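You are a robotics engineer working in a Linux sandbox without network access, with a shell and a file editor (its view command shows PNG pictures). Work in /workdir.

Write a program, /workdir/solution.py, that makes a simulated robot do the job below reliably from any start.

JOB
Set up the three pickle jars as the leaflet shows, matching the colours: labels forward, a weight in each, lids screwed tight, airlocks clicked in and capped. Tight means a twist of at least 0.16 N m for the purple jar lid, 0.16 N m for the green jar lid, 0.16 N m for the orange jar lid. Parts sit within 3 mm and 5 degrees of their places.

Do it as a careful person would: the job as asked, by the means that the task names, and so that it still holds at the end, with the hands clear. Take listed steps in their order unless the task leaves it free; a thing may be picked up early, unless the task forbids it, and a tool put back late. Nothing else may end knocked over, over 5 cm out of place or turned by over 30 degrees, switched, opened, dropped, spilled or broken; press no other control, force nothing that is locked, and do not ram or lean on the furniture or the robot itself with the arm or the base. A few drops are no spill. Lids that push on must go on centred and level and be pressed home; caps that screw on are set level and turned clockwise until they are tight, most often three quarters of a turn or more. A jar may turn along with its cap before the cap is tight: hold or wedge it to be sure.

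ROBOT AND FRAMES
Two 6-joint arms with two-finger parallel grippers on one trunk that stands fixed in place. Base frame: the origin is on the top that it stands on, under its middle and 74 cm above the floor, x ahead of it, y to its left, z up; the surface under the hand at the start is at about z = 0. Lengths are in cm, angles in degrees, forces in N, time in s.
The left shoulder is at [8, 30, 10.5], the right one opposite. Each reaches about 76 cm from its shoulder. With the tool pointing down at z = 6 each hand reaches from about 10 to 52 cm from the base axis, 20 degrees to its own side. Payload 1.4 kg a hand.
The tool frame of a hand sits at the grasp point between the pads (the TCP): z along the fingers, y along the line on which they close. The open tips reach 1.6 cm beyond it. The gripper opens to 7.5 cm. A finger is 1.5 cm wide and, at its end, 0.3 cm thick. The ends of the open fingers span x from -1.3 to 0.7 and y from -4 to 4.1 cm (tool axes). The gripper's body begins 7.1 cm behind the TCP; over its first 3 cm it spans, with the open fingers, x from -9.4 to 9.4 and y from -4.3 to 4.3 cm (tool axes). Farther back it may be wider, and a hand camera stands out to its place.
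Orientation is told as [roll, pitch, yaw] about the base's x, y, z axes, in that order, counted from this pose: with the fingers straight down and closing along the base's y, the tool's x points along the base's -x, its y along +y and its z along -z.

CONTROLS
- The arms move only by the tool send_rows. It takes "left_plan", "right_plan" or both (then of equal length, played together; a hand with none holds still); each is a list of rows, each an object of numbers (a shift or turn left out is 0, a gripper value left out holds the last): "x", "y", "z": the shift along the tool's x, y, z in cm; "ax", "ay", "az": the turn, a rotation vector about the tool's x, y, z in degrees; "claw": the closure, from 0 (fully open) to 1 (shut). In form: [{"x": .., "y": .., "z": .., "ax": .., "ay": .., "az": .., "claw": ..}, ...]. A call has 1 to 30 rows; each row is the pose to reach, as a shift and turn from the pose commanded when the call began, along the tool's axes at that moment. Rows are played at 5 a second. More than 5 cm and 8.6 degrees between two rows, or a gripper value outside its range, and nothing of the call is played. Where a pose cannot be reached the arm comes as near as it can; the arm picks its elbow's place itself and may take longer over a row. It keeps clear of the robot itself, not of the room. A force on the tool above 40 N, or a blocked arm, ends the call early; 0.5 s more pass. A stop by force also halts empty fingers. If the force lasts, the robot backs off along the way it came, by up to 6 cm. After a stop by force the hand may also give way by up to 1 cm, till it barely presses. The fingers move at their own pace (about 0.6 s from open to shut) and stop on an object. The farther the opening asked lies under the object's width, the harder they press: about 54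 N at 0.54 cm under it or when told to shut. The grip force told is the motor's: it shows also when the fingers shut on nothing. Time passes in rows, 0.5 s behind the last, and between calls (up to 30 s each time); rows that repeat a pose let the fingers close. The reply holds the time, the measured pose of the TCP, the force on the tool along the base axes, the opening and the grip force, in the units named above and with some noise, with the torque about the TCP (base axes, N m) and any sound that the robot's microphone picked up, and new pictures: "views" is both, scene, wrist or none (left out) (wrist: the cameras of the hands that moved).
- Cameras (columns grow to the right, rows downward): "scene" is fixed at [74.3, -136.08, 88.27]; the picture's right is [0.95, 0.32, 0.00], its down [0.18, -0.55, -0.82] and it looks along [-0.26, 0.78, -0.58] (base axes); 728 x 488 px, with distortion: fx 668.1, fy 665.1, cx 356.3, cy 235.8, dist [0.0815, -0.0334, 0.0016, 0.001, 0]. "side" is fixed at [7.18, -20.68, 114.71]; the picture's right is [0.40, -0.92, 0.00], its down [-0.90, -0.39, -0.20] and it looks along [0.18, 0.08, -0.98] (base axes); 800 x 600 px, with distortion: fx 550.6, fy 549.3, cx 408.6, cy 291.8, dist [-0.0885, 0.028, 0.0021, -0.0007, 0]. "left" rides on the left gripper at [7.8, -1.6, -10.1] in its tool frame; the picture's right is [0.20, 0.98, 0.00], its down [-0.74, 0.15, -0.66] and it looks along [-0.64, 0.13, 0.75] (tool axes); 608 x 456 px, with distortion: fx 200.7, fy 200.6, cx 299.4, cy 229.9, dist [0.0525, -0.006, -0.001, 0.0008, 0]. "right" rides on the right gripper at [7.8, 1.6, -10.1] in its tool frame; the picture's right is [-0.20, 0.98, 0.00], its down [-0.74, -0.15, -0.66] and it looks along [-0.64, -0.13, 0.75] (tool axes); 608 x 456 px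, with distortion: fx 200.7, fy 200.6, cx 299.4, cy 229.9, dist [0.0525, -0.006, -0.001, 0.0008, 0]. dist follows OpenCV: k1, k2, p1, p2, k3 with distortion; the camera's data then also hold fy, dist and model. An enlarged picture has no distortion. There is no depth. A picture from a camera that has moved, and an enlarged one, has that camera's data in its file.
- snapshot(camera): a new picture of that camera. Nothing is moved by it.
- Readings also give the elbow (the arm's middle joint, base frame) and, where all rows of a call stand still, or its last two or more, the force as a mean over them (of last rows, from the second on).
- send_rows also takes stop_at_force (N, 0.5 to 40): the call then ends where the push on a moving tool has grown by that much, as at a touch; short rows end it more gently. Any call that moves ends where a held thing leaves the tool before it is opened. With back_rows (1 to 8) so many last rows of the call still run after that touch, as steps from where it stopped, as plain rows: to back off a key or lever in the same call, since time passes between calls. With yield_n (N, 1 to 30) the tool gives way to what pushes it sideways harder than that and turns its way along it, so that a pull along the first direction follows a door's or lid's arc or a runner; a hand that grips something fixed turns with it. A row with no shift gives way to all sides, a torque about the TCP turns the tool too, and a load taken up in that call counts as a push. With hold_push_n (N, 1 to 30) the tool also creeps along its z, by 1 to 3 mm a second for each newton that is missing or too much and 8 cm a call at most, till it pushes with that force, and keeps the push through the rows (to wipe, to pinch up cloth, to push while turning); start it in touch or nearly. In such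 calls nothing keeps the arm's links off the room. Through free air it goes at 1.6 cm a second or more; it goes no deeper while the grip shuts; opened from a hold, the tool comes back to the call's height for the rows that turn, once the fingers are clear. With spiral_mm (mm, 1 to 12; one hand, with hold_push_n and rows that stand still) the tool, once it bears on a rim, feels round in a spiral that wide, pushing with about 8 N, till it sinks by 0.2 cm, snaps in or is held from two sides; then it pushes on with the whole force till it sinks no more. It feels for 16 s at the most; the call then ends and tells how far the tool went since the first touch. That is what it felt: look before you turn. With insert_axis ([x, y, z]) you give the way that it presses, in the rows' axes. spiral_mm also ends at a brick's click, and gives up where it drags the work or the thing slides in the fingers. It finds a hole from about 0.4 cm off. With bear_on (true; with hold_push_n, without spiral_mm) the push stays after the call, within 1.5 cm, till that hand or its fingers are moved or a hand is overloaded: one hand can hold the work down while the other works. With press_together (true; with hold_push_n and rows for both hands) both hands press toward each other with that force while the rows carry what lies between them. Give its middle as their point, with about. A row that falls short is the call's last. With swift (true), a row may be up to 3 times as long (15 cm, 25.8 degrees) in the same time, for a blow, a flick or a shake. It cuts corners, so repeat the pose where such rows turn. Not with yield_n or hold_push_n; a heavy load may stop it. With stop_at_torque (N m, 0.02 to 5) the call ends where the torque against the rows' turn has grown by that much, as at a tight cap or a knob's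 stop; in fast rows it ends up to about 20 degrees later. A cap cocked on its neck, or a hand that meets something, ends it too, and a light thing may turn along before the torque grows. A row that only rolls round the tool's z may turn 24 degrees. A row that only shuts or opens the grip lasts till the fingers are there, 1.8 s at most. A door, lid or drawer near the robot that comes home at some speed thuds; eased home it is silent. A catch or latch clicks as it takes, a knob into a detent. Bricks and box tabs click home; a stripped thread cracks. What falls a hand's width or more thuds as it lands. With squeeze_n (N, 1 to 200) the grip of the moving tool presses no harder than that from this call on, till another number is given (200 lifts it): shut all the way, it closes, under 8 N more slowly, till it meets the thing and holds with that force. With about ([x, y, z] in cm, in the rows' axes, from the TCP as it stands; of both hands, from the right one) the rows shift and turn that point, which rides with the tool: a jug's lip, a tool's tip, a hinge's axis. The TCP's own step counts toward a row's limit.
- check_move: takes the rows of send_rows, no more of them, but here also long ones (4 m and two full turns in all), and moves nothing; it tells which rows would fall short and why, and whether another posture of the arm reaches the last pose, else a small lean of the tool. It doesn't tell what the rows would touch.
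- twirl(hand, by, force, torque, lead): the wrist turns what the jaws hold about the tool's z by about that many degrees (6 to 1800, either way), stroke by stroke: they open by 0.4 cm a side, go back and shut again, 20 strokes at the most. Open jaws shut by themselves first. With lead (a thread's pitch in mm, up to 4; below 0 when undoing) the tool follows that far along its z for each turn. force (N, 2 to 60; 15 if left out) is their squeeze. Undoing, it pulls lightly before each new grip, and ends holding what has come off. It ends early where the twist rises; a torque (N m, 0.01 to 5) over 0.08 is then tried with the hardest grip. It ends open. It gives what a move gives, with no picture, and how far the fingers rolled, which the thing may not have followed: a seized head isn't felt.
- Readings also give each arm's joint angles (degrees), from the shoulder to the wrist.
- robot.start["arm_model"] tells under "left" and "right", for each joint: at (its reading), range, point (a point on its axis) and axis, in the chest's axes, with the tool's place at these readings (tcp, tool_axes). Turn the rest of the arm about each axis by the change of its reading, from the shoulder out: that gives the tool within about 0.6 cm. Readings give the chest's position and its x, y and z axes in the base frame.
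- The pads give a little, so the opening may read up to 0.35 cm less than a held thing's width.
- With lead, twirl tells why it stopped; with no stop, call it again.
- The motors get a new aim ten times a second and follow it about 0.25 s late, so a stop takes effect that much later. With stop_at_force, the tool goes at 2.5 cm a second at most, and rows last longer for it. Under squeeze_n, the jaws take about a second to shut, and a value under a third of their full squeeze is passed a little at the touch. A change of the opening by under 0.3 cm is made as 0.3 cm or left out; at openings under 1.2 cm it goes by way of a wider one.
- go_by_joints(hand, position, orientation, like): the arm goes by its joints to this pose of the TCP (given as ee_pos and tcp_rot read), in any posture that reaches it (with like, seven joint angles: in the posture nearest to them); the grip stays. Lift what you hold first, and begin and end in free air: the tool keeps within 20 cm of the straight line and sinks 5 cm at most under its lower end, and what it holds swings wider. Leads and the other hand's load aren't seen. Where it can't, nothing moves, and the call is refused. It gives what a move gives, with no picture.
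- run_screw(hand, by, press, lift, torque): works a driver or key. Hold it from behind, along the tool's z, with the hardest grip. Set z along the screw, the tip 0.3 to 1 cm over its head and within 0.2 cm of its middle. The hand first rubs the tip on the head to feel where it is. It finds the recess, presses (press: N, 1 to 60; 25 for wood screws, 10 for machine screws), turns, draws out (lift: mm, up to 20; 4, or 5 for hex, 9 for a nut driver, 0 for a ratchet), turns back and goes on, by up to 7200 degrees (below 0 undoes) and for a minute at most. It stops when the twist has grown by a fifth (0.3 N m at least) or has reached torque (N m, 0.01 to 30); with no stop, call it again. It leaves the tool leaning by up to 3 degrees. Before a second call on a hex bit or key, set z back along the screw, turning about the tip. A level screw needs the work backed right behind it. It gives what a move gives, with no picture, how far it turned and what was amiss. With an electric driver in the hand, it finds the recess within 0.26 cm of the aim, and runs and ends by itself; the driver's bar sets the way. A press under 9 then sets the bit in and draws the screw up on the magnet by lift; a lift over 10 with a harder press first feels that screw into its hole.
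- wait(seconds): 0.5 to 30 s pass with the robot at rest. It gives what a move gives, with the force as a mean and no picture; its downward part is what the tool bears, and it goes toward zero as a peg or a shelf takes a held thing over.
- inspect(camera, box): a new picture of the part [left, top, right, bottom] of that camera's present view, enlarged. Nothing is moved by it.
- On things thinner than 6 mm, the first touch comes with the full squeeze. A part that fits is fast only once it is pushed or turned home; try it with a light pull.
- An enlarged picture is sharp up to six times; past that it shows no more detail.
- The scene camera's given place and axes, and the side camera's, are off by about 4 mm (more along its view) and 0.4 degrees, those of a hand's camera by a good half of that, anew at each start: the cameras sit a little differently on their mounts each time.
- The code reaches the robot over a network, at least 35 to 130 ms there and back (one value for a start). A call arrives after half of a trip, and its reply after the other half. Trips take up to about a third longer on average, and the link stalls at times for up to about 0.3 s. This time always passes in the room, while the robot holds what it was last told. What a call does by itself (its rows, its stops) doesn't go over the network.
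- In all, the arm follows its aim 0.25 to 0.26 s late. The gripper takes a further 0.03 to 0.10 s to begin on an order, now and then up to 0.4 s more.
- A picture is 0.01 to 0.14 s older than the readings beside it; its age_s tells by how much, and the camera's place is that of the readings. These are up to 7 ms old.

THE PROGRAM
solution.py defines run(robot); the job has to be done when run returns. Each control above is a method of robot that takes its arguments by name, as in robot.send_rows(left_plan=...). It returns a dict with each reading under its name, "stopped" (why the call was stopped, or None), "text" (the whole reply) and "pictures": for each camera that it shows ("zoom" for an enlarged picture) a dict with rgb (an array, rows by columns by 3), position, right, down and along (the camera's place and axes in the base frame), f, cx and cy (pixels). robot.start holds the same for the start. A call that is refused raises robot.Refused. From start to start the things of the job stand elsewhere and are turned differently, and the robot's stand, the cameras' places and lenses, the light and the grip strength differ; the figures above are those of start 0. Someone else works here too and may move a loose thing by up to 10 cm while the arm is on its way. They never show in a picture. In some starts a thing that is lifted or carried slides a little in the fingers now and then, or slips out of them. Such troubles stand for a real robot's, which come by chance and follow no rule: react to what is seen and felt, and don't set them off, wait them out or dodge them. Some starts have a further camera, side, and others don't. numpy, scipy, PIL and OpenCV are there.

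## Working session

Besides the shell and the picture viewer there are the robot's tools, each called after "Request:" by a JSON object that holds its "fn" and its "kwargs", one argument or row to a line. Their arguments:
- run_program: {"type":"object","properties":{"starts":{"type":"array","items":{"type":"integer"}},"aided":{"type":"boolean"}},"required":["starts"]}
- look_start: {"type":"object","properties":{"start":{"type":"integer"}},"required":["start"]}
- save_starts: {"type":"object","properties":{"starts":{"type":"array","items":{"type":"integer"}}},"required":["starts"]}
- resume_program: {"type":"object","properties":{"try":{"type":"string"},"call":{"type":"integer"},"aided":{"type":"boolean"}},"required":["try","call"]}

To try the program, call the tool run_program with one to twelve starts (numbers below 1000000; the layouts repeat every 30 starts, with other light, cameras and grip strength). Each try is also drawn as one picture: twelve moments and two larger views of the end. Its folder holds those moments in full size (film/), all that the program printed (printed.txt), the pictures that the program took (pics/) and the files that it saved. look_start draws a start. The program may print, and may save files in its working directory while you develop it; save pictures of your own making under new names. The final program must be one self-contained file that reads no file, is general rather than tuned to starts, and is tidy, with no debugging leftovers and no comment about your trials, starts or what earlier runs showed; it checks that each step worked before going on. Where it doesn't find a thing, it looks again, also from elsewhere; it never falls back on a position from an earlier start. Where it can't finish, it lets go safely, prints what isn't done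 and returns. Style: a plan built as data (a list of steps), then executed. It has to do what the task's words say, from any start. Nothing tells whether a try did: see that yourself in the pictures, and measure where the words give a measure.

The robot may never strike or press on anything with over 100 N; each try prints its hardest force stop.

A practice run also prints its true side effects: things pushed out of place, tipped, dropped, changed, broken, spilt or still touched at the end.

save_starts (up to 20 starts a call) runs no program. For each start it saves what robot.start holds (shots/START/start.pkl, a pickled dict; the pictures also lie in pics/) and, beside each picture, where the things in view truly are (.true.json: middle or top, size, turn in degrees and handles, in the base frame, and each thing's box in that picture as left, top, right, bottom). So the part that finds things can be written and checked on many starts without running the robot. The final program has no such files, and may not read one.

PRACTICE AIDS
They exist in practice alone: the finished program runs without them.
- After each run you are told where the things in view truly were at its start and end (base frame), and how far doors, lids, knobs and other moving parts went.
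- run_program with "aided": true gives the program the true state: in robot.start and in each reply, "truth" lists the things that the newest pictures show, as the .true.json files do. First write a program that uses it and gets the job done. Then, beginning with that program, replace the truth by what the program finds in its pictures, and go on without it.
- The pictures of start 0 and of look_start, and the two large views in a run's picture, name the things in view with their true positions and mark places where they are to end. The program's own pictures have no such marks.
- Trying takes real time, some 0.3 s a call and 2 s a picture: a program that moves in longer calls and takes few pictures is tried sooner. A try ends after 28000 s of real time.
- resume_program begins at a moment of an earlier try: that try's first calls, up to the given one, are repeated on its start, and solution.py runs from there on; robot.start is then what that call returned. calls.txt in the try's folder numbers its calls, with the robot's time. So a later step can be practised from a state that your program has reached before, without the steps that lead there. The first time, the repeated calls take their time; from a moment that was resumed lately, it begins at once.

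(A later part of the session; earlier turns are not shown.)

```bash
cd /workdir; cat src/g_planning.py; cat src/c_things.py
```

```text
# ---------------------------------------------------------------- planning

AZIMUTHS = np.arange(0, 360, 10.0)
REGRASP_COST = 3.0
RISE = {'jar': 7.0, 'weight': 4.5, 'lid': 4.0, 'airlock': 4.5, 'cap': 4.0, 'stand': 4.0}
PLAY = {'jar': 1.9, 'weight': 2.0, 'lid': 1.7, 'airlock': 1.55, 'cap': 1.65, 'stand': 1.8}  # between open fingers
# Tilted more than this, a hand gives way sideways under a push, sees its load edge-on, and has no room in a jar's neck.
FITTING_TILTS = {'weight': (20, 25), 'lid': (10, 30), 'cap': (15, 30)}
# The z at which the fingers take a part that has fallen over: from the side of its top, and of its foot.
UPSET_GRIP_Z = {'jar': (4.2, 4.2), 'weight': (0.45, 0.45), 'lid': (1.1, 0.6), 'cap': (1.1, 0.3)}
# Where a finger hooks a thing to drag it: how far behind its middle, how high, and how far the tip goes beyond.
HOOKS = {'weight': (0.7, 2.45, 1.0), 'lid': (0.97, 2.4, 1.0), 'airlock': (0.5, 2.9, 1.8), 'cap': (1.88, 1.6, 1.0)}


def grasps(thing):
    """The tool poses that can hold a thing, in the thing's frame, and how little each is liked."""
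    if thing.upset:
        tilts, rolls = grid(np.r_[23:162:4], (0, 180)).T
        pads = frame(np.outer(np.where(tilts < 90, *UPSET_GRIP_Z[thing.kind]), Z)) @ facing(180, tilts, rolls)
        return pads @ frame(-Z), np.zeros(len(pads))
    if thing.kind == 'airlock':
        azimuths, tilts, rolls = grid((180,), np.r_[19:162:7], (0, 180)).T
    else:
        sides = {'jar': (0, 90, 180, 270), 'stand': (0, 180)}.get(thing.kind, (0,))
        azimuths, tilts, rolls = grid(sides, np.r_[{'jar': 10, 'weight': 5}.get(thing.kind, -20):46:5, 48, 51], (0,)).T
    liking = 0.025 * np.abs(tilts - {'jar': 20, 'weight': 25, 'airlock': 70}.get(thing.kind, 15))
    pads = frame(thing.shape.grip_z * Z) @ facing(azimuths, tilts, rolls)
    if thing.kind == 'jar':  # it may also be held close under its shoulder
        pads, liking = np.concatenate([pads, moved(pads, 1.3 * Z)]), np.r_[liking, liking + 4]
    if thing.kind == 'airlock':
        azimuths, rolls = grid(np.r_[135:226:15], (-90, 90)).T
        pads = np.concatenate([pads, frame(thing.shape.middle * Z) @ facing(azimuths, 90, rolls)])
        liking = np.r_[liking, 5 + 0.025 * np.abs(azimuths - 180)]
    return pads @ frame(-Z), liking


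def width_for(thing, grasp):
    """A thing's width between the pads. These may also hold an airlock from end to end, and a weight by its disc."""
    endwise, by_disc = np.abs(grasp[..., 2, 1]) > 0.7, (thing.kind == 'weight') & (place(grasp @ frame(Z))[..., 2] < 1)
    return np.select([endwise, by_disc], [2 * thing.shape.middle, 3.8], thing.shape.grip_width)


def opening_for(thing, grasp):
    return np.minimum(width_for(thing, grasp) + PLAY[thing.kind], FULLY_OPEN)


def fitting_costs(thing):
    """The extra cost of each grasp for fitting a part. In the hand, a jar is measured by its label."""
    holds, _ = grasps(thing)
    if thing.kind in FITTING_TILTS:
        tilts = np.degrees(np.arcsin(holds[:, 0, 2]))
        return 0.4 * np.abs(tilts - np.clip(tilts, *FITTING_TILTS[thing.kind]))
    return 12 * (holds[:, 1, 0] > -0.3) * (thing.kind == 'jar')


def likenesses(thing, pose):
    """The pose and those that look the same."""
    if thing.kind in ('jar', 'stand'):
        return pose[None]
    if not 45 < lean(pose) < 135:
        return pose @ spin(Z, AZIMUTHS)
    return pose @ spin(Z, bearing(pose[2, :2]) + np.arange(-24, 25, 6))


def resting(thing, spots, yaws, tilt=None):
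    """The poses, by spot and yaw, of a thing that leans so (by default: about as now) with its middle over the spots."""
    if tilt is None:
        tilt = min(thing.shape.tilts, key=lambda tilt: abs(tilt - lean(thing.pose)))
    return frame(np.pad(spots, ((0, 0), (0, 1)))[:, None], np.outer(yaws, Z)) @ stance(thing.kind, tilt)


def as_balls(points):
    return np.concatenate([points, np.zeros(points.shape[:-1] + (1,))], -1)


def room_round(thing, poses, solids):
    return clearance(as_balls(apply(poses, thing.points(np.eye(4)))), solids)


def hardship(arm, tools, opening, solids, least=0.35, easy=2.0):
    """How awkward each tool pose is: 0 with room all round, infinite out of reach or nearer than least to anything."""
    stack = tools.reshape(-1, 4, 4)
    if not len(stack):
        return np.zeros(0)
    joints = arm.calibration.joints(arm.hand, stack)
    room = np.minimum(joints - JOINT_LOW, JOINT_HIGH - joints).min(-1)
    cost = np.where(room > min(14 * least, 5), 1.5 * ramp(room, 15, 0) + np.abs(joints[:, 4:]) @ [0.005, 0.003], np.inf)
    for shunned in arm.shunned:
        apart, turn = norm(place(stack) - place(shunned)), norm(stack[:, :3, :3] - shunned[:3, :3]).max(1)
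        cost += 2 * (apart < 8) * ramp(turn, 0.5, 0) + 5 * (apart < 0.8) * ramp(turn, 0.7, 0.3)
    able = np.flatnonzero(np.isfinite(cost))
    for some in np.array_split(able, 1 + len(able) // 400) if len(able) else ():
        gap = least_gap(arm, stack[some], joints[some], opening, solids, None, easy)
        cost[some] += np.where(gap < least, np.inf, 4 * ramp(gap, easy, 0) ** 2)
    return cost.reshape(tools.shape[:-2])


def least_gap(arm, tools, joints, opening, solids, load, enough):
    """The gap that arm, hand and load leave. The fingertips may come closer to the table than the rest."""
    own = hand_balls(arm.hand, opening)
    hand = carried(tools, own if load is None else np.vstack([own, as_balls(load)]))
    balls = np.concatenate([hand, arm_balls(arm.hand, joints)], 1)
    over_table = balls[..., 2] - balls[..., 3]
    over_table[:, np.flatnonzero(own[:, 2] > 0)] *= 3
    from_upper_arm = apply(np.linalg.inv(links(arm.hand, joints)[0]), hand[..., :3])
    from_upper_arm[..., 2] -= np.clip(from_upper_arm[..., 2], 0, UPPER_ARM)
    return np.min([clearance(balls, solids, enough), over_table.min(1),
                   (norm(from_upper_arm) - hand[..., 3] - 4.5).min(1)], 0)


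def grasp_costs(arm, thing, poses, solids):
    """How awkward it is to come down on a thing at each of these poses with each grasp."""
    holds, liking = grasps(thing)
    tools = poses[:, None] @ holds
    cost = np.zeros(tools.shape[:2]) + liking + (0 if arm.calibrated else 1.5)
    wide, shut = opening_for(thing, holds), width_for(thing, holds)
    for share, openings, weight in ((0, wide, 0.9), (1, wide, 0.3), (0.5, wide, 0.3), (0, shut, 0.1)):
        for opening in np.unique(openings):
            able = np.isfinite(cost) & (openings == opening)
            cost[able] += weight * hardship(arm, moved(tools[able], share * RISE[thing.kind] * Z), opening, solids)
    return cost


def placing_costs(arm, thing, poses, solids):
    """The same for bringing the thing there, which takes room for the thing itself."""
    room = room_round(thing, poses, solids)
    return grasp_costs(arm, thing, poses, solids) + np.where(room < 0.3, np.inf, 3 * ramp(room, 3.5, 0))[:, None]


def taking_cost(thing, solids):
    return min(grasp_costs(arm, thing, likenesses(thing, thing.pose), solids[arm]).min() for arm in solids)


def onward_costs(thing, rests, parking, ending):
    """For each resting pose, the cost of going on from it or from one that looks the same."""
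    onward = np.min([(parking[arm] + ending[arm].min(0)).min(1) for arm in parking], 0).reshape(rests.shape[:2])
    if thing.kind in ROUND and abs(thing.pose[2, 2]) > 0.9:
        onward[:] = onward.min(1, keepdims=True)
    return onward.ravel()


@dataclass
class Move:
    """Taking a thing up at one pose and bringing it to another."""
    arm: Arm
    start: np.ndarray
    grasp: np.ndarray
    end: np.ndarray
    cost: float  # of this move and of those that have to follow
    final: bool

    @property
    def tools(self):
        return np.array([self.start, self.end]) @ self.grasp


def cheapest_move(thing, goals, extras, rests, solids):
    """The first move of the easiest way to one of the goals, by way of up to two resting poses; or None.

    There are extra costs by goal and grasp, and each arm has its own solids.
    """
    holds, _ = grasps(thing)
    starts = likenesses(thing, thing.pose)
    taking = {arm: grasp_costs(arm, thing, starts, solids[arm]) for arm in solids}
    if not any(np.isfinite(costs).any() for costs in taking.values()):
        return None

    def best(ends, costs, final):
        totals = {arm: taking[arm].min(0) + costs[arm].min(0) for arm in solids}
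        arm = min(solids, key=lambda arm: totals[arm].min())
        hold = totals[arm].argmin()
        return Move(arm, starts[taking[arm][:, hold].argmin()], holds[hold], ends[costs[arm][:, hold].argmin()],
                    totals[arm][hold], final)

    ending = {arm: placing_costs(arm, thing, goals, solids[arm]) + extras for arm in solids}
    move = best(goals, ending, True)
    least = sum(min(costs.min() for costs in both.values()) for both in (taking, ending))
    if move.cost > least + REGRASP_COST and len(rests):
        parking = {arm: placing_costs(arm, thing, rests.reshape(-1, 4, 4), solids[arm]) for arm in solids}
        for _ in range(2):
            onward = onward_costs(thing, rests, parking, ending) + REGRASP_COST
            ending = {arm: parking[arm] + onward[:, None] for arm in solids}
            move = min(move, best(rests.reshape(-1, 4, 4), ending, False), key=lambda move: move.cost)
    return move if np.isfinite(move.cost) else None


@dataclass
class Drag:
    """Pulling a thing along the table with the back of a shut finger."""
    arm: Arm
    hook: np.ndarray  # the tool's pose, counted from the spot under the thing's middle
    pull: np.ndarray  # the finger's way in one stroke
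    gain: np.ndarray  # the thing's way in one stroke
    tools: np.ndarray  # on the thing, raised over it, and along the stroke
    cost: float


def hooks(thing, heading):
    """Tool poses that hook a thing's far edge or bear on its top, counted from the spot under its middle.

    With them come their costs, and the finger's and the thing's way in one stroke.
    """
    behind, height, beyond = HOOKS[thing.kind]
    out = spin(Z, heading)[:3, 0]
    contact, pull, gain = behind * out, -4 * out, -3.3 * out
    if thing.kind == 'airlock':
        axis = unit(thing.pose[:3, 2] * [1, 1, 0])
        if abs(axis @ out) > 0.85:
            contact, beyond = axis * (3.35 if axis @ out > 0 else -1.05), 1.0
        else:
            contact, pull, gain = contact + axis, -3 * out, -1.7 * unit(out - axis * (axis @ out))
    tilts, rolls, hooked = grid((50, 56, 62, 66, 70, 73), (-90, 90), (1, 0)).T
    offsets = np.outer(np.sign(rolls) * (0.3 + 0.115 * beyond * hooked), Y) + np.outer(beyond * hooked - 1.6, Z)
    tools = frame(np.outer(hooked, contact) + height * Z) @ facing(heading, tilts, rolls) @ frame(offsets)
    return tools, 0.03 * tilts + 8 * (1 - hooked), pull, gain


def cheapest_drag(thing, solids):
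    """The first stroke of the easiest drag toward a place where the thing can be taken up; or None."""
    if thing.kind not in HOOKS or thing.upset or np.isfinite(taking_cost(thing, solids)):
        return None
    drags, spot = [], thing.middle * [1, 1, 0]
    for arm, turn in itertools.product(solids, range(-60, 61, 10)):
        way = spot - BASES[arm.hand]
        choices, costs, pull, gain = hooks(thing, bearing(way) + turn)
        tools = moved(choices[:, None], spot + 0.4 * Z + np.outer((0, 0, 0.5, 1), pull))
        tools[:, 1] = turned(tools[:, 1], np.degrees(3.1) * np.cross(way, Z) / norm(way) ** 2, BASES[arm.hand])
        raised = [solid.at(frame(1.8 * Z)) for solid in solids[arm]]  # the stretched arm sags
        costs += hardship(arm, tools, 0, raised, least=0.2) @ [1, 0.3, 0.15, 0.15]
        if np.isfinite(costs.min()):
            poses = moved(thing.pose, np.outer(np.arange(1, 9), gain))
            margin = np.clip(room_round(thing, thing.pose, solids[arm]), 0.3, 1.2)  # ribbed rims that touch may cling
            free = np.minimum.accumulate(room_round(thing, poses, solids[arm])) > margin
            taking = [grasp_costs(arm, thing, likenesses(thing, pose), solids[arm]).min() for pose in poses[free]]
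            nearer = norm(way) - norm(way + gain)
            onward = np.min(taking + np.arange(len(taking)), initial=30 - 3 * nearer if free[0] and nearer > 0.5 else np.inf)
            drags.append(Drag(arm, choices[costs.argmin()], pull, gain, tools[costs.argmin()], costs.min() + onward))
    return min((drag for drag in drags if np.isfinite(drag.cost)), key=lambda drag: drag.cost, default=None)


def within_limits(arm, tools):
    """The poses, or those near them that the arm can take."""
    joints = np.clip(arm.calibration.joints(arm.hand, tools, JOINT_LOW[2] + 3), JOINT_LOW + 3, JOINT_HIGH - 3)
    return arm.calibration.tool(arm.hand, forward(arm.hand, joints))


def sweep(arm, start, end, parts):
    """Poses between two, swinging round the arm's base and about the vertical, so that a load stays upright."""
    ends = moved(np.array([start, end]), -BASES[arm.hand])
    headings = bearing(place(ends))
    ends = spin(-Z, headings) @ ends
    twists = wrapped(bearing(ends[:, :3, 1]) - 90)
    first, last = spin(-Z, twists) @ frame(-place(ends)) @ ends
    share = np.c_[1 - parts, parts]
    tools = frame(share @ place(ends), np.outer(share @ twists, Z)) @ first @ frame(turn=np.outer(parts, between(first, last)[3:]))
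    return moved(spin(Z, share @ headings) @ tools, BASES[arm.hand])


def leg(arm, start, end):
    """Poses from one to another: in a sweep if there is a load and the joints allow, else straight by the joints."""
    first, last = backward(arm.hand, start), backward(arm.hand, end)
    count = math.ceil(max(np.abs(last - first).max() / 5, norm(place(end) - place(start)) / 2, 1))
    for _ in range(2):
        parts = np.linspace(0, 1, count + 1)
        tools = forward(arm.hand, np.linspace(first, last, count + 1))
        if arm.held:
            swept = sweep(arm, start, end, parts)
            joints = arm.calibration.joints(arm.hand, swept[1:-1])
            if ((joints > JOINT_LOW + 2) & (joints < JOINT_HIGH - 2)).all() and (np.abs(np.diff(joints, axis=0)) < 20).all():
                tools = swept
        steps = between(tools[:-1], tools[1:])
        count = math.ceil(count * max(norm(steps[:, :3]).max() / 2.8, norm(steps[:, 3:]).max() / 7, 1))
    return tools[1:]


def route(arm, goal, solids, random):
    """The best of several ways from where the tool is to a goal, or None."""
    start = arm.tool
    load = arm.held.points(arm.hold) if arm.held else None

    def gaps(tools):
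        return least_gap(arm, tools, backward(arm.hand, tools), arm.opening, solids, load, 3.0)

    def rate(*stops):
        """By how much a way through these poses comes too near to anything, its cost, and its poses."""
        tools = np.concatenate([leg(arm, *pair) for pair in zip(stops, stops[1:])])
        gap = gaps(tools)
        if gap.min() < min(0.8, end_gaps.min() - 0.2) or (gap < 0).sum() > 2:
            return np.inf, np.inf, tools
        cost = 0.03 * len(tools) + 0.5 * (ramp(gap, 3, 0) ** 2).sum()
        if arm.held:
            leaning = lean(tools @ arm.hold).max() - lean(ends @ arm.hold).max()
            cost += 0.1 * place(tools)[:, 2].max() + 0.05 * leaning
            if arm.held.kind == 'jar' and leaning > 12:
                return np.inf, np.inf, tools
        wanted = np.minimum(1.5, (end_gaps + 0.25 * norm(place(tools)[:, None] - place(ends))).min(1) - 0.15)
        return np.maximum(wanted - gap, 0).sum(), cost, tools

    def above(tool, z):
        return within_limits(arm, moved(tool, max(0, z - place(tool)[2]) * Z))

    def beside(tool):
        tilted = tool @ spin(Y, 0 if arm.held and arm.held.kind == 'jar' else random.normal(0, 8))
        return within_limits(arm, moved(swung(tilted, random.normal(0, 15)), random.normal(3 * Z, random.uniform(2, 8))))

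    ends = np.array([start, goal])
    end_gaps, height = gaps(ends), place(ends)[:, 2].max()
    ways = [rate(start, goal)] + [rate(start, above(start, height + more), above(goal, height + more), goal)
                                  for more in (0.5, 3, 6, 10, 15, 22)]
    trees = [[[start]], [[goal]]]  # the clear ways that have been found from either end
    for count in range(600):
        if min(way[0] for way in ways) <= 0.01 * count:
            break
        own, others = trees[count % 2], trees[1 - count % 2]
        path = own[random.integers(len(own))]
        path = path + [beside(path[-1])]
        if rate(*path[-2:])[0] < 0.1 + 0.005 * count:
            own.append(path)
            stops = path + others[random.integers(len(others))][::-1]
            ways.append(rate(*(stops[::-1] if count % 2 else stops)))
    _, cost, tools = min(ways, key=lambda way: 10 * way[0] + way[1])
    return tools if np.isfinite(cost) else None


# ---------------------------------------------------------------- the things

COLOURS = ('purple', 'green', 'orange')
PARTS = ('jar', 'weight', 'lid', 'airlock', 'cap')
ROUND = ('weight', 'lid', 'cap')
POCKETS = (-10.0, 0.0, 10.0)
POCKET_FLOOR, RACK_TOP = 0.8, 2.5


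def rings(*cuts):
    """Points on circles (radius, z) about the z axis."""
    around = np.linspace(0, 2 * np.pi, 48, endpoint=False)
    return np.vstack([np.c_[r * np.cos(around), r * np.sin(around), np.full(48, z)] for r, z in cuts])


def slab(xs, ys, zs):
    """Points along the long edges of a box."""
    return grid(np.linspace(*xs, 16), ys, zs)


def rounded_square(half, rounding, zs):
    return np.vstack([rings(*((rounding, z) for z in zs)) + corner
                      for corner in grid((-1, 1), (-1, 1), (0,)) * (half - rounding)])


@dataclass
class Shape:
    """A kind of thing. Its origin is the middle of its foot (an airlock's tip), with z up when it is fitted."""
    solids: list  # what it fills
    pieces: list  # convex pieces whose outlines show in a picture: (points, how the inside looks)
    middle: float = 0.0  # z of its middle
    grip_z: float = 0.0  # z at which the fingers take it
    grip_width: float = 0.0
    seat: float = 0.0  # z of its origin over the table when it is fitted
    entry: float = 0.0  # how far above its seat it begins to go in
    period: float = 1.0  # the least turn about z after which its outline is the same
    tilts: tuple = (0,)  # the leans at which it can rest on the table, the usual one first


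LABEL = grid((-1.85, 1.85), (-2.8,), (3.22, 4.96))  # the white field on a jar's front
FACES = spin(Z, np.arange(0, 360, 90))
BOARD = frame([0, -9.5, 0], [-29, 0, 0])
SHAPES = {
    'jar': Shape([block(2.8, 2.8, 0, 7.2, 0.5), drum(2.8, 0, 7.2), drum(2.55, 7.2, 9.4)],
                 [(rounded_square(2.6, 0.7, (0.3, 6.35)), 'pickles'), (rounded_square(2.8, 0.75, (0, 6.8)), 'glass'),
                  (rings((2.5, 7.6), (2.5, 9.4)), 'glass'), *((label, 'label') for label in apply(FACES, LABEL))],
                 4.0, 4.8, 5.6, POCKET_FLOOR, 1.7, period=90, tilts=(0, 90)),
    'weight': Shape([drum(1.9, 0, 0.9), drum(0.8, 0.9, 2.45)],
                    [(rings((1.75, 0), (1.9, 0.15), (1.9, 0.75), (1.75, 0.9)), 'pale'),
                     (rings((0.78, 2.0), (0.8, 2.2), (0.62, 2.45)), 'knob')],
                    1.0, 2.0, 1.6, 7.2, 3.0, tilts=(0, 127)),
    'lid': Shape([drum(2.95, 0, 1.8), drum(1.0, 1.8, 2.4)],
                 [(rings((2.94, 0), (2.95, 1.83)), 'paint'), (rings((2.95, 1.83)), 'top'),
                  (rings((0.99, 1.83), (0.97, 2.4)), 'dark'), (rings((2.62, 0)), 'cavity')],
                 1.2, 1.35, 5.8, 8.8, 1.4, tilts=(0, 90, 180)),
    'airlock': Shape([drum(0.45, 0, 0.9), drum(0.9, 0.9, 1.7), drum(1.5, 1.7, 6.7)],
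                     [(rings((0.28, 0), (0.42, 0.35), (0.42, 0.72)), 'plastic'), (rings((0.78, 0.9), (0.78, 1.5)), 'plastic'),
                      (rings((0.78, 1.5), (1.48, 2.3), (1.48, 3.1)), 'plastic'), (rings((0.8, 3.1), (0.8, 5.4)), 'plastic'),
                      (rings((1.48, 4.55), (1.48, 4.7)), 'thin plastic'), (rings((1.48, 3.1), (1.48, 6.7)), 'glass')],
                     3.35, 4.2, 2.96, 10.3, 0.9, tilts=(90,)),
    'cap': Shape([drum(1.9, 0, 1.6)],
                 [(rings((1.88, 0), (1.88, 1.5), (1.8, 1.6)), 'pale'), (rings((1.82, 1.58)), 'bright'),
                  (rings((1.6, 0)), 'cavity')], 0.8, 1.35, 3.76, 15.7, 1.3, tilts=(0, 90, 180)),
    'rack': Shape([block(15, 4.5, 0, RACK_TOP), block(17.5, 1.3, 0, 0.3), block(16.8, 0.5, 0, 0.5)],
                  [(slab((-15, 15), (side * 2.9, side * 4.5), (0, RACK_TOP)), 'wood') for side in (-1, 1)]
                  + [(slab((-14.8, 14.8), (-3, 3), (0, RACK_TOP)), 'wood')]
                  + [(slab((x - 3.08, x + 3.08), (-3.08, 3.08), (RACK_TOP,)), 'hollow') for x in POCKETS],
                  1.2, period=180),
    'stand': Shape([block(9.5, 2.2, 0, 1.8), *(drum(2.2, 0, 1.8).at(frame(x * X)) for x in range(-6, 7, 3))],
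                   [(slab((-9.5, 9.5), (-2.2, 2.2), (0, 1.8)), 'wood')], 0.9, 1.35, 4.4, period=180),
    'leaflet': Shape([Solid(BOARD @ frame([0, 5, 15]), np.array([21, 5, 15.5]))],
                     [(apply(BOARD, slab((-21, 21), (0,), (0, 30.4))), 'bright')], 13.0, period=360),
}


@dataclass(eq=False)
class Thing:
    kind: str
    colour: str
    pose: np.ndarray
    pocket: str = None  # the colour of the jar that it has been fitted to
    labels: np.ndarray = field(default_factory=lambda: np.zeros(4))  # the evidence for a label on each of a jar's faces
    turned: float = 0.0  # how far a lid has been screwed on
    clicked: bool = False

    def __str__(self):
        return f'{self.colour or ""} {self.kind}'.strip()

    @property
    def shape(self):
        return SHAPES[self.kind]

    @property
    def middle(self):
        return place(self.pose) + self.shape.middle * self.pose[:3, 2]

    @property
    def loose(self):
        return self.kind in (*PARTS, 'stand') and not self.pocket

    @property
    def upset(self):
        return self.kind != 'airlock' and lean(self.pose) > 60

    def solids(self, pose=None):
        return [solid.at(self.pose if pose is None else pose) for solid in self.shape.solids]

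    def points(self, pose=None):
        return np.vstack([solid.points() for solid in self.solids(pose)])


def stance(kind, tilt):
    """The pose of a thing that leans so on the table, with its middle over the origin."""
    shape = SHAPES[kind]
    pose = spin(Y, -tilt) @ frame(-shape.middle * Z)
    return moved(pose, -min(apply(pose, points)[:, 2].min() for points, _ in shape.pieces) * Z)


def solids_of(things):
    return [solid for thing in things for solid in thing.solids()]
```

```bash
cd /workdir; cat src/j_handling.py; cat src/f_arm.py
```

```text
# ---------------------------------------------------------------- taking things up and bringing them somewhere

SQUEEZE = {'jar': 50, 'weight': 40, 'lid': 40, 'airlock': 40, 'cap': 20, 'stand': 40}
TIPPING = {'jar': 0, 'weight': 48, 'lid': 15, 'cap': 15}  # a lean from which a part safely drops onto its foot


class Handler(Finder):
    def __init__(self, robot):
        super().__init__(robot)
        self.under_way = []  # things for which others are being cleared away

    def among(self, things):
        """For each arm, the solids that it has to keep clear of among these things."""
        return {arm: self.solids(arm, things) for arm in self.arms.values()}

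    def rests(self, thing, others, tilt=None):
        """Poses, by spot and yaw, amid the things and so on the table, at the spots where a thing has room."""
        amid = cv2.convexHull(np.float32([other.middle[:2] for other in self.things] + [base[:2] for base in BASES.values()]))
        spots = np.array([spot for spot in grid(np.arange(8, 70, 4), np.arange(-72, 72, 4))
                          if cv2.pointPolygonTest(amid, tuple(spot), True) > 0])
        poses = resting(thing, spots, np.arange(0, 360, 30.0), tilt)
        room = room_round(thing, poses, ROBOT_SOLIDS + solids_of(others + self.homes))
        return poses[np.argsort(-room.max(1))[:max(12, (room.max(1) > 3.5).sum())]]

    def next_move(self, thing, goals, extras, others):
        """The next move that brings a thing nearer to one of the goals among these other things, or None."""
        return cheapest_move(thing, goals, extras, self.rests(thing, others), self.among(others))

    def bring(self, thing, goals, extras):
        """Take a thing up so that it can go to one of the goals. Returns the move that has begun."""
        for _ in range(30):
            self.review(thing)
            if thing.kind == 'jar' and not thing.upset:
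                self.read_label(thing)
            move = self.next_move(thing, goals, extras, self.besides(thing))
            if move is None:
                self.get_at(thing, goals, extras)
            elif self.pick(thing, move):
                if move.final:
                    return move
                self.put_down(move.arm, move.end[None])
        raise Trouble(f'the {thing} could not be taken up')

    def shift(self, thing, goals, extras=0.0):
        """Put a thing on the table at one of the goals."""
        move = self.bring(thing, goals, np.reshape(extras, (-1, 1)))
        self.put_down(move.arm, move.end[None])

    def approach(self, arm, thing, hover, opening):
        """Go to a pose over a thing and measure it. Returns its pose, or None if it lies otherwise than planned."""
        self.engage(arm)
        arm.set_opening(opening)
        self.travel(arm, hover)
        return self.sight(arm, thing, 1.0)

    def sight(self, arm, thing, doubt):
        """The pose of a thing under the hand, or None if it lies otherwise than was thought."""
        before = thing.pose @ frame(thing.shape.middle * Z)
        seen = self.measure(arm, thing, doubt)
        if seen is None:
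            arm.shunned.append(arm.tool)
            self.lose(thing)
        change = between(before, thing.pose @ frame(thing.shape.middle * Z))
        if norm(change[:3]) < 1.0 and norm(change[3:]) < 6:
            return None if thing.labels.argmax() else seen
        thing.labels = 0.5 * thing.labels
        return None

    def take(self, arm, thing, pose, grasp, squeeze):
        """Come down on a thing that lies at this pose, and shut the fingers on it."""
        arm.settle(moved(pose @ grasp, 0.5 * Z), 0.4)
        arm.settle(pose @ grasp, 0.15)
        arm.grip(thing, squeeze, width_for(thing, grasp))
        arm.held, arm.hold = thing, np.linalg.inv(arm.tool) @ pose
        arm.hold[1, 3] -= place(arm.hold @ grasp @ frame(Z))[1]
        arm.first_hold = arm.hold

    def pick(self, thing, move):
        """Take a thing and lift it. False if that has to be planned anew."""
        arm, rise = move.arm, RISE[thing.kind] * Z
        thing.pose = move.start
        seen = self.approach(arm, thing, moved(move.tools[0], rise), opening_for(thing, move.grasp))
        if seen is None:
            return False
        with contextlib.suppress(Trouble):
            arm.settle(moved(seen @ move.grasp, rise), 0.2)
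        seen = self.sight(arm, thing, 0.5)
        if seen is None:
            return False
        lying = thing.pose
        with arm.trying(lying @ move.grasp):
            self.take(arm, thing, seen, move.grasp, SQUEEZE[thing.kind])
        arm.withdraw(3 * Z)
        self.measure_held(arm)
        shift, turn = slide(arm.first_hold, arm.hold)
        if shift > 1.0 or turn > 12:
            if thing.points(lying)[:, 2].min() > RACK_TOP - 0.5:
                self.set_aside(arm)
            else:
                self.touch_down(arm, lying)
        return arm.held is not None

    def easiest(self, arm, ends, extras=0.0):
        """Of these poses, the one to which the arm best brings its load as that sits in the fingers."""
        grasp = np.linalg.inv(arm.hold)
        tools, solids, opening = ends @ grasp, self.solids(arm), opening_for(arm.held, grasp)
        costs = extras + hardship(arm, tools, opening, solids, 0.1) + 0.3 * hardship(arm, moved(tools, 3 * Z), opening, solids, 0.1)
        if not np.isfinite(costs.min()):
            raise Askew(f'the {arm.held} sits too askew in the fingers')
        return ends[costs.argmin()]

    def carry(self, arm, ends, height, extras=0.0):
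        """Bring the load to a height over the easiest of these poses, which is returned."""
        end = self.easiest(arm, ends, extras)
        self.travel(arm, moved(end @ np.linalg.inv(arm.hold), height * Z))
        self.measure_held(arm)
        return self.easiest(arm, end[None])

    def lower(self, arm, pose, height, tolerance):
        """Bring the load to a height over a pose close by."""
        arm.settle(moved(pose @ np.linalg.inv(arm.hold), height * Z), tolerance)

    def let_go(self, arm):
        arm.check_load()
        thing = arm.held
        thing.pose, arm.held = arm.load, None
        arm.release(min(FULLY_OPEN, arm.opening + (0.75 if thing.kind == 'weight' else 1.65)))
        arm.withdraw(RISE[thing.kind] * Z)

    def put_down(self, arm, ends, extras=0.0):
        try:
            end = self.carry(arm, ends, 3, extras)
        except Askew:
            arm.hold = arm.first_hold
            end = self.easiest(arm, ends, extras)
            self.travel(arm, moved(end @ np.linalg.inv(arm.hold), 4 * Z))
        self.touch_down(arm, end)

    def touch_down(self, arm, end):
        """Lower the load until it rests on the table at about this pose, and let it go."""
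        thing = arm.held
        with contextlib.suppress(Trouble):
            self.lower(arm, end, 0.7, 0.25)
        arm.check_load()
        arm.press(2)
        self.let_go(arm)
        tips = thing.kind in ROUND and 12 < lean(end) < 60
        thing.pose = frame(place(end) * [1, 1, 0]) if tips else end
        self.sight(arm, thing, 1.0)

    def set_aside(self, arm):
        """Put the load down at a free spot close by."""
        thing = arm.held
        rests = self.rests(thing, self.besides(thing)).reshape(-1, 4, 4)
        room = room_round(thing, rests, self.solids(arm))
        self.put_down(arm, rests, np.where(room < 0.5, np.inf, 3 * ramp(room, 3.5, 0) + 0.03 * norm(place(rests) - place(arm.tool))))

    def set_upright(self):
        """Turn the parts that have fallen over back onto their feet; those on their heads by way of their sides."""
        for thing in self.things * 2:
            if thing.upset:
                tilt = 90 if lean(thing.pose) > 150 else TIPPING[thing.kind]
                rests = self.rests(thing, self.besides(thing), tilt).reshape(-1, 4, 4)
                self.shift(thing, rests, 0.03 * norm(place(rests) - thing.middle))

    def recover(self):
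        """After trouble, get both hands empty and clear of things."""
        for arm in self.arms.values():
            arm.take(self.robot.wait(seconds=0.5))
            if arm.has_lost_load:
                self.forget(arm.held)
                arm.held = None
            elif arm.gripping and not arm.held and arm.opening > 0.5:
                arm.set_opening(arm.opening + 1.6)
            self.rise(arm)
            if arm.held:
                self.measure_held(arm)
                self.set_aside(arm)

    def get_at(self, thing, goals, extras):
        """Drag a thing that cannot be taken up where it lies, or clear away something that is in the way."""
        ends = np.array([thing.middle, place(goals[0])])
        near = sorted((other for other in self.besides(thing, *self.under_way) if other.loose),
                      key=lambda other: min(solid.distance(ends).min() for solid in other.solids()))
        for away in [[]] + [[other] for other in near[:5]] + [near[:count] for count in (2, 3, 5, len(near))]:
            others = self.besides(thing, *away)
            action = away and self.next_move(thing, goals, extras, others) or cheapest_drag(thing, self.among(others))
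            if action:
                return self.clear_for(thing, action, away) if away else self.drag(thing, action)
        self.forget(thing)
        raise Trouble(f'the {thing} is out of reach')

    def clear_for(self, thing, action, blockers):
        """Set aside the one of the blockers that is most in the way of an action."""
        arm, tools = action.arm, action.tools
        needed = np.concatenate([carried(tools, hand_balls(arm.hand, FULLY_OPEN)), arm_balls(arm.hand, backward(arm.hand, tools))], 1)
        needed = np.vstack([*needed, as_balls(thing.points())])
        blocker = min(blockers, key=lambda other: clearance(needed, other.solids(), 20))
        rests = self.rests(blocker, self.besides(blocker)).reshape(-1, 4, 4)
        gaps = np.array([clearance(needed, blocker.solids(rest), 6) for rest in rests])
        if blocker.kind == 'stand':
            gaps[rests[:, :3, 0] @ self.homes[0].pose[:3, 0] < 0.2] = 0
        self.under_way.append(thing)
        try:
            self.shift(blocker, rests, np.where(gaps < 2, np.inf, 6 - gaps + 0.03 * norm(place(rests) - blocker.middle)))
        finally:
            self.under_way.pop()

    def drag(self, thing, drag):
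        arm = drag.arm
        seen = self.approach(arm, thing, drag.tools[1], 0)
        if seen is None:
            return
        hook = moved(drag.hook, thing.middle * [1, 1, 0] + (place(seen) - place(thing.pose)))
        arm.settle(moved(hook, 0.6 * Z), 0.3)
        arm.press(2)
        arm.move(moved(arm.tool, drag.pull), 0.3, **arm.pushing(2))
        arm.withdraw(4 * Z)
        for pose in moved(thing.pose, np.outer((1, 0.5, 0), drag.gain)):
            thing.pose = pose
            if self.measure(arm, thing, 1.5) is not None:
                return
        self.lose(thing)


# ---------------------------------------------------------------- driving an arm

GENTLE = 9.0  # the force at which a careful move stops
LIGHT = 6.0  # a squeeze under which the pads give way before a jar tips


def rows_to(start, aims):
    return [dict(zip(('x', 'y', 'z', 'ax', 'ay', 'az'), map(float, row))) for row in between(start, np.array(aims))]


def read_pose(reply, hand):
    pose = frame(reply[f'{hand}_ee_pos'])
    pose[:3, :3] = Rotation.from_euler('xyz', reply[f'{hand}_tcp_rot'], degrees=True).as_matrix()
    return pose @ FINGERS_DOWN


def white_balance(rgb):
    """Channel gains that make the picture's pale parts neutral."""
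    pixels = rgb[::3, ::3].reshape(-1, 3) + 1.0
    pixels = pixels[(pixels.max(1) > 60) & (pixels.max(1) < 235)]
    gains = np.ones(3)
    for spread in (0.3, 0.15, 0.08):
        even = pixels * gains
        pale = even[np.ptp(even, axis=1) < spread * even.max(1)]
        if len(pale) > 100:
            gains /= np.median(pale / pale.mean(1, keepdims=True), 0)
    return gains


def zoom_box(view, points, margin=8):
    """The part of a picture, with the picture's proportions, that holds these points."""
    pixels = np.clip(view.pixel(points), 0, view.size)
    share = np.clip(((np.ptp(pixels, axis=0) + 2 * margin) / view.size).max(), 0.17, 1)
    corner = np.clip((pixels.min(0) + pixels.max(0) - share * view.size) / 2, 0, (1 - share) * view.size)
    return [int(value) for value in (*corner, *(corner + share * view.size))]


class FixedCamera:
    def __init__(self, robot, name):
        self.robot, self.name = robot, name
        self.picture = robot.start['pictures'][name]
        self.balance = white_balance(self.picture['rgb'])
        self.pose = camera_pose(self.picture)

    def look(self, points=None):
        """A view; if points are given, enlarged to their part of the picture."""
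        if points is None:
            picture = self.robot.snapshot(camera=self.name)['pictures'][self.name]
        else:
            box = zoom_box(View(self.picture, self.pose, self.balance), points)
            picture = self.robot.inspect(camera=self.name, box=box)['pictures']['zoom']
        return View(picture, self.pose, self.balance)


class Arm:
    """One arm. Its methods take and give true tool poses; its reading is what the motors tell."""

    def __init__(self, robot, hand, calibration):
        self.robot, self.hand, self.calibration = robot, hand, calibration
        self.take(robot.start)
        self.picture = robot.start['pictures'][hand]
        self.balance = white_balance(self.picture['rgb'])
        calibration.mounts[hand] = np.linalg.inv(self.reading) @ camera_pose(self.picture)
        self.held = None
        self.hold = self.first_hold = None  # the held thing's pose in the tool frame: now, and when it was gripped
        self.calibrated = False
        self.snaps = 0  # how many have been heard
        self.shunned = []  # tool poses from which something has gone wrong

    def take(self, reply):
        self.reading = read_pose(reply, self.hand)
        self.opening = reply[f'{self.hand}_grip_width']
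        self.force = np.array(reply[f'{self.hand}_contact_force'])
        self.gripping = reply[f'{self.hand}_finger_force'] > 3

    @property
    def tool(self):
        return self.calibration.tool(self.hand, self.reading)

    @property
    def joints(self):
        return backward(self.hand, self.reading)

    @property
    def camera(self):
        return self.calibration.camera(self.hand, self.reading)

    @property
    def load(self):
        """The pose of the held thing."""
        return self.tool @ self.hold

    @contextlib.contextmanager
    def trying(self, tool):
        """Shun a tool pose from now on, if what is done there ends in trouble."""
        try:
            yield
        except Trouble:
            self.shunned.append(tool)
            raise

    def pushing(self, force):
        """Options that keep a push straight down through a call."""
        return {'hold_push_n': force, 'insert_axis': (-self.reading[2, :3]).tolist()}

    def send(self, rows, **options):
        """Play rows. Returns why they were stopped, or None."""
        reply = self.robot.send_rows(**{f'{self.hand}_plan': rows}, **options)
        self.take(reply)
        self.snaps += 'snap' in reply['text'].partition('heard:')[2].partition('\n')[0]
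        return reply['stopped'] or ('a pose is out of reach' if 'out of reach' in reply['text'] else None)

    def follow(self, tools, **options):
        """Go through these poses. Returns why the arm stopped short, or None."""
        joints = self.calibration.joints(self.hand, tools, JOINT_LOW[2] + 3)
        aims = forward(self.hand, np.clip(joints, 1.5 - JOINT_HIGH, JOINT_HIGH - 1.5))
        stopped = None
        while len(aims) and not stopped:
            aims = np.concatenate([line(*pair, 4, 8) for pair in zip([self.reading, *aims], aims)])
            stopped = self.send(rows_to(self.reading, aims[:30]), **options)
            aims = aims[30:]
        return stopped

    def move(self, tool, step=1.0, **options):
        return self.follow(line(self.tool, tool, step), **options)

    def settle(self, tool, tolerance):
        """Go gently to a pose close by, and correct until the readings agree with it."""
        stops = 0
        for _ in range(7):
            way, off = between(self.tool, tool), place(tool) - place(self.tool)
            if stops == 3 or norm(off[:2]) < tolerance and abs(off[2]) < max(tolerance, 0.15) and norm(way[3:]) < 1:
                break
            share = max(0.5, 1 - 0.12 / max(norm(off), 0.01))
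            stops += bool(self.move(self.tool @ frame(share * way[:3], way[3:]), 0.5, stop_at_force=GENTLE))
            self.check_load()
        if norm(place(tool) - place(self.tool)) > tolerance + 0.3:
            raise Trouble(f'the {self.hand} hand is held back')

    def press(self, force):
        self.send([{}] * 6, **self.pushing(force))

    def bear_down(self, most):
        """Press straight down, ever harder, until there is a snap or the force is most; then ease off."""
        start, joints, snaps = self.reading, self.joints, self.snaps
        aim = start
        for force in np.arange(4, 1.8 * most, 2.5):
            aim, before = strained(self.hand, joints, -force * Z), aim
            if self.send(rows_to(before, [aim] * 3)):
                return
            if self.snaps > snaps or self.force[2] > most:
                break
        self.send(rows_to(aim, line(aim, start, 0.3, 1.0)[-30:]))

    def withdraw(self, way):
        """Move off by a shift, also after a push that has left the arm strained."""
        goal = moved(self.tool, way)
        if not self.move(goal) and norm(place(self.tool) - place(goal)) > 0.4:
            self.move(goal)

    def set_opening(self, width):
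        if abs(self.opening - width) > 0.15:
            rows = [{'claw': float(np.clip(1 - width / FULLY_OPEN, 0, 1))}] * 2
            self.send(rows, **({'squeeze_n': 40} if width < self.opening else {}))

    def squeeze(self, force):
        self.send([{'claw': 1.0}] * 3, squeeze_n=force)

    def release(self, width):
        """Open from a slack grip, so that a tipped jar settles softly: a jolt would shift the weight in it."""
        self.squeeze(1)
        self.set_opening(width)

    def grip(self, thing, squeeze, width=None):
        """Shut the fingers, and check that they stop at the thing's width."""
        self.send([{'claw': 1.0}] * 5, squeeze_n=squeeze)
        if abs(self.opening + 0.1 - (width or thing.shape.grip_width)) > 0.4:
            raise Trouble(f'the fingers did not close on the {thing}')

    @property
    def has_lost_load(self):
        return self.held is not None and self.opening < 0.6 * self.held.shape.grip_width

    def check_load(self):
        if self.has_lost_load:
            raise Slipped(f'the {self.held} has slipped out of the fingers')

    def look(self, points=None):
        """A view from the hand's camera; if points are given, enlarged to their part of the picture."""
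        if points is None:
            picture = self.robot.snapshot(camera=self.hand)['pictures'][self.hand]
        else:
            whole = View(self.picture, self.camera, self.balance)
            picture = self.robot.inspect(camera=self.hand, box=zoom_box(whole, points))['pictures']['zoom']
        self.reading = camera_pose(picture) @ np.linalg.inv(self.calibration.mounts[self.hand])
        return View(picture, self.camera, self.balance)

    def screens(self):
        """Convex point sets that make up the arm."""
        upper, fore, wrist, _ = links(self.hand, backward(self.hand, self.tool))
        hand = (*finger_points(self.opening), grid((-9.8, 0.5), (-4.4, 4.4), (-7.2, -9.3)), rings((3, -9), (3, -19)) - 4.4 * X)
        return [apply(self.tool, points) for points in hand] + [
            apply(wrist, grid((-9, 3), (-3, 3), (-2, 10))), apply(fore, rings((3.5, -3), (3.5, FOREARM + 3))),
            apply(upper, rings((4, -3), (4, UPPER_ARM + 3))), BASES[self.hand] + rings((5, -10.5), (5, 3))]
```

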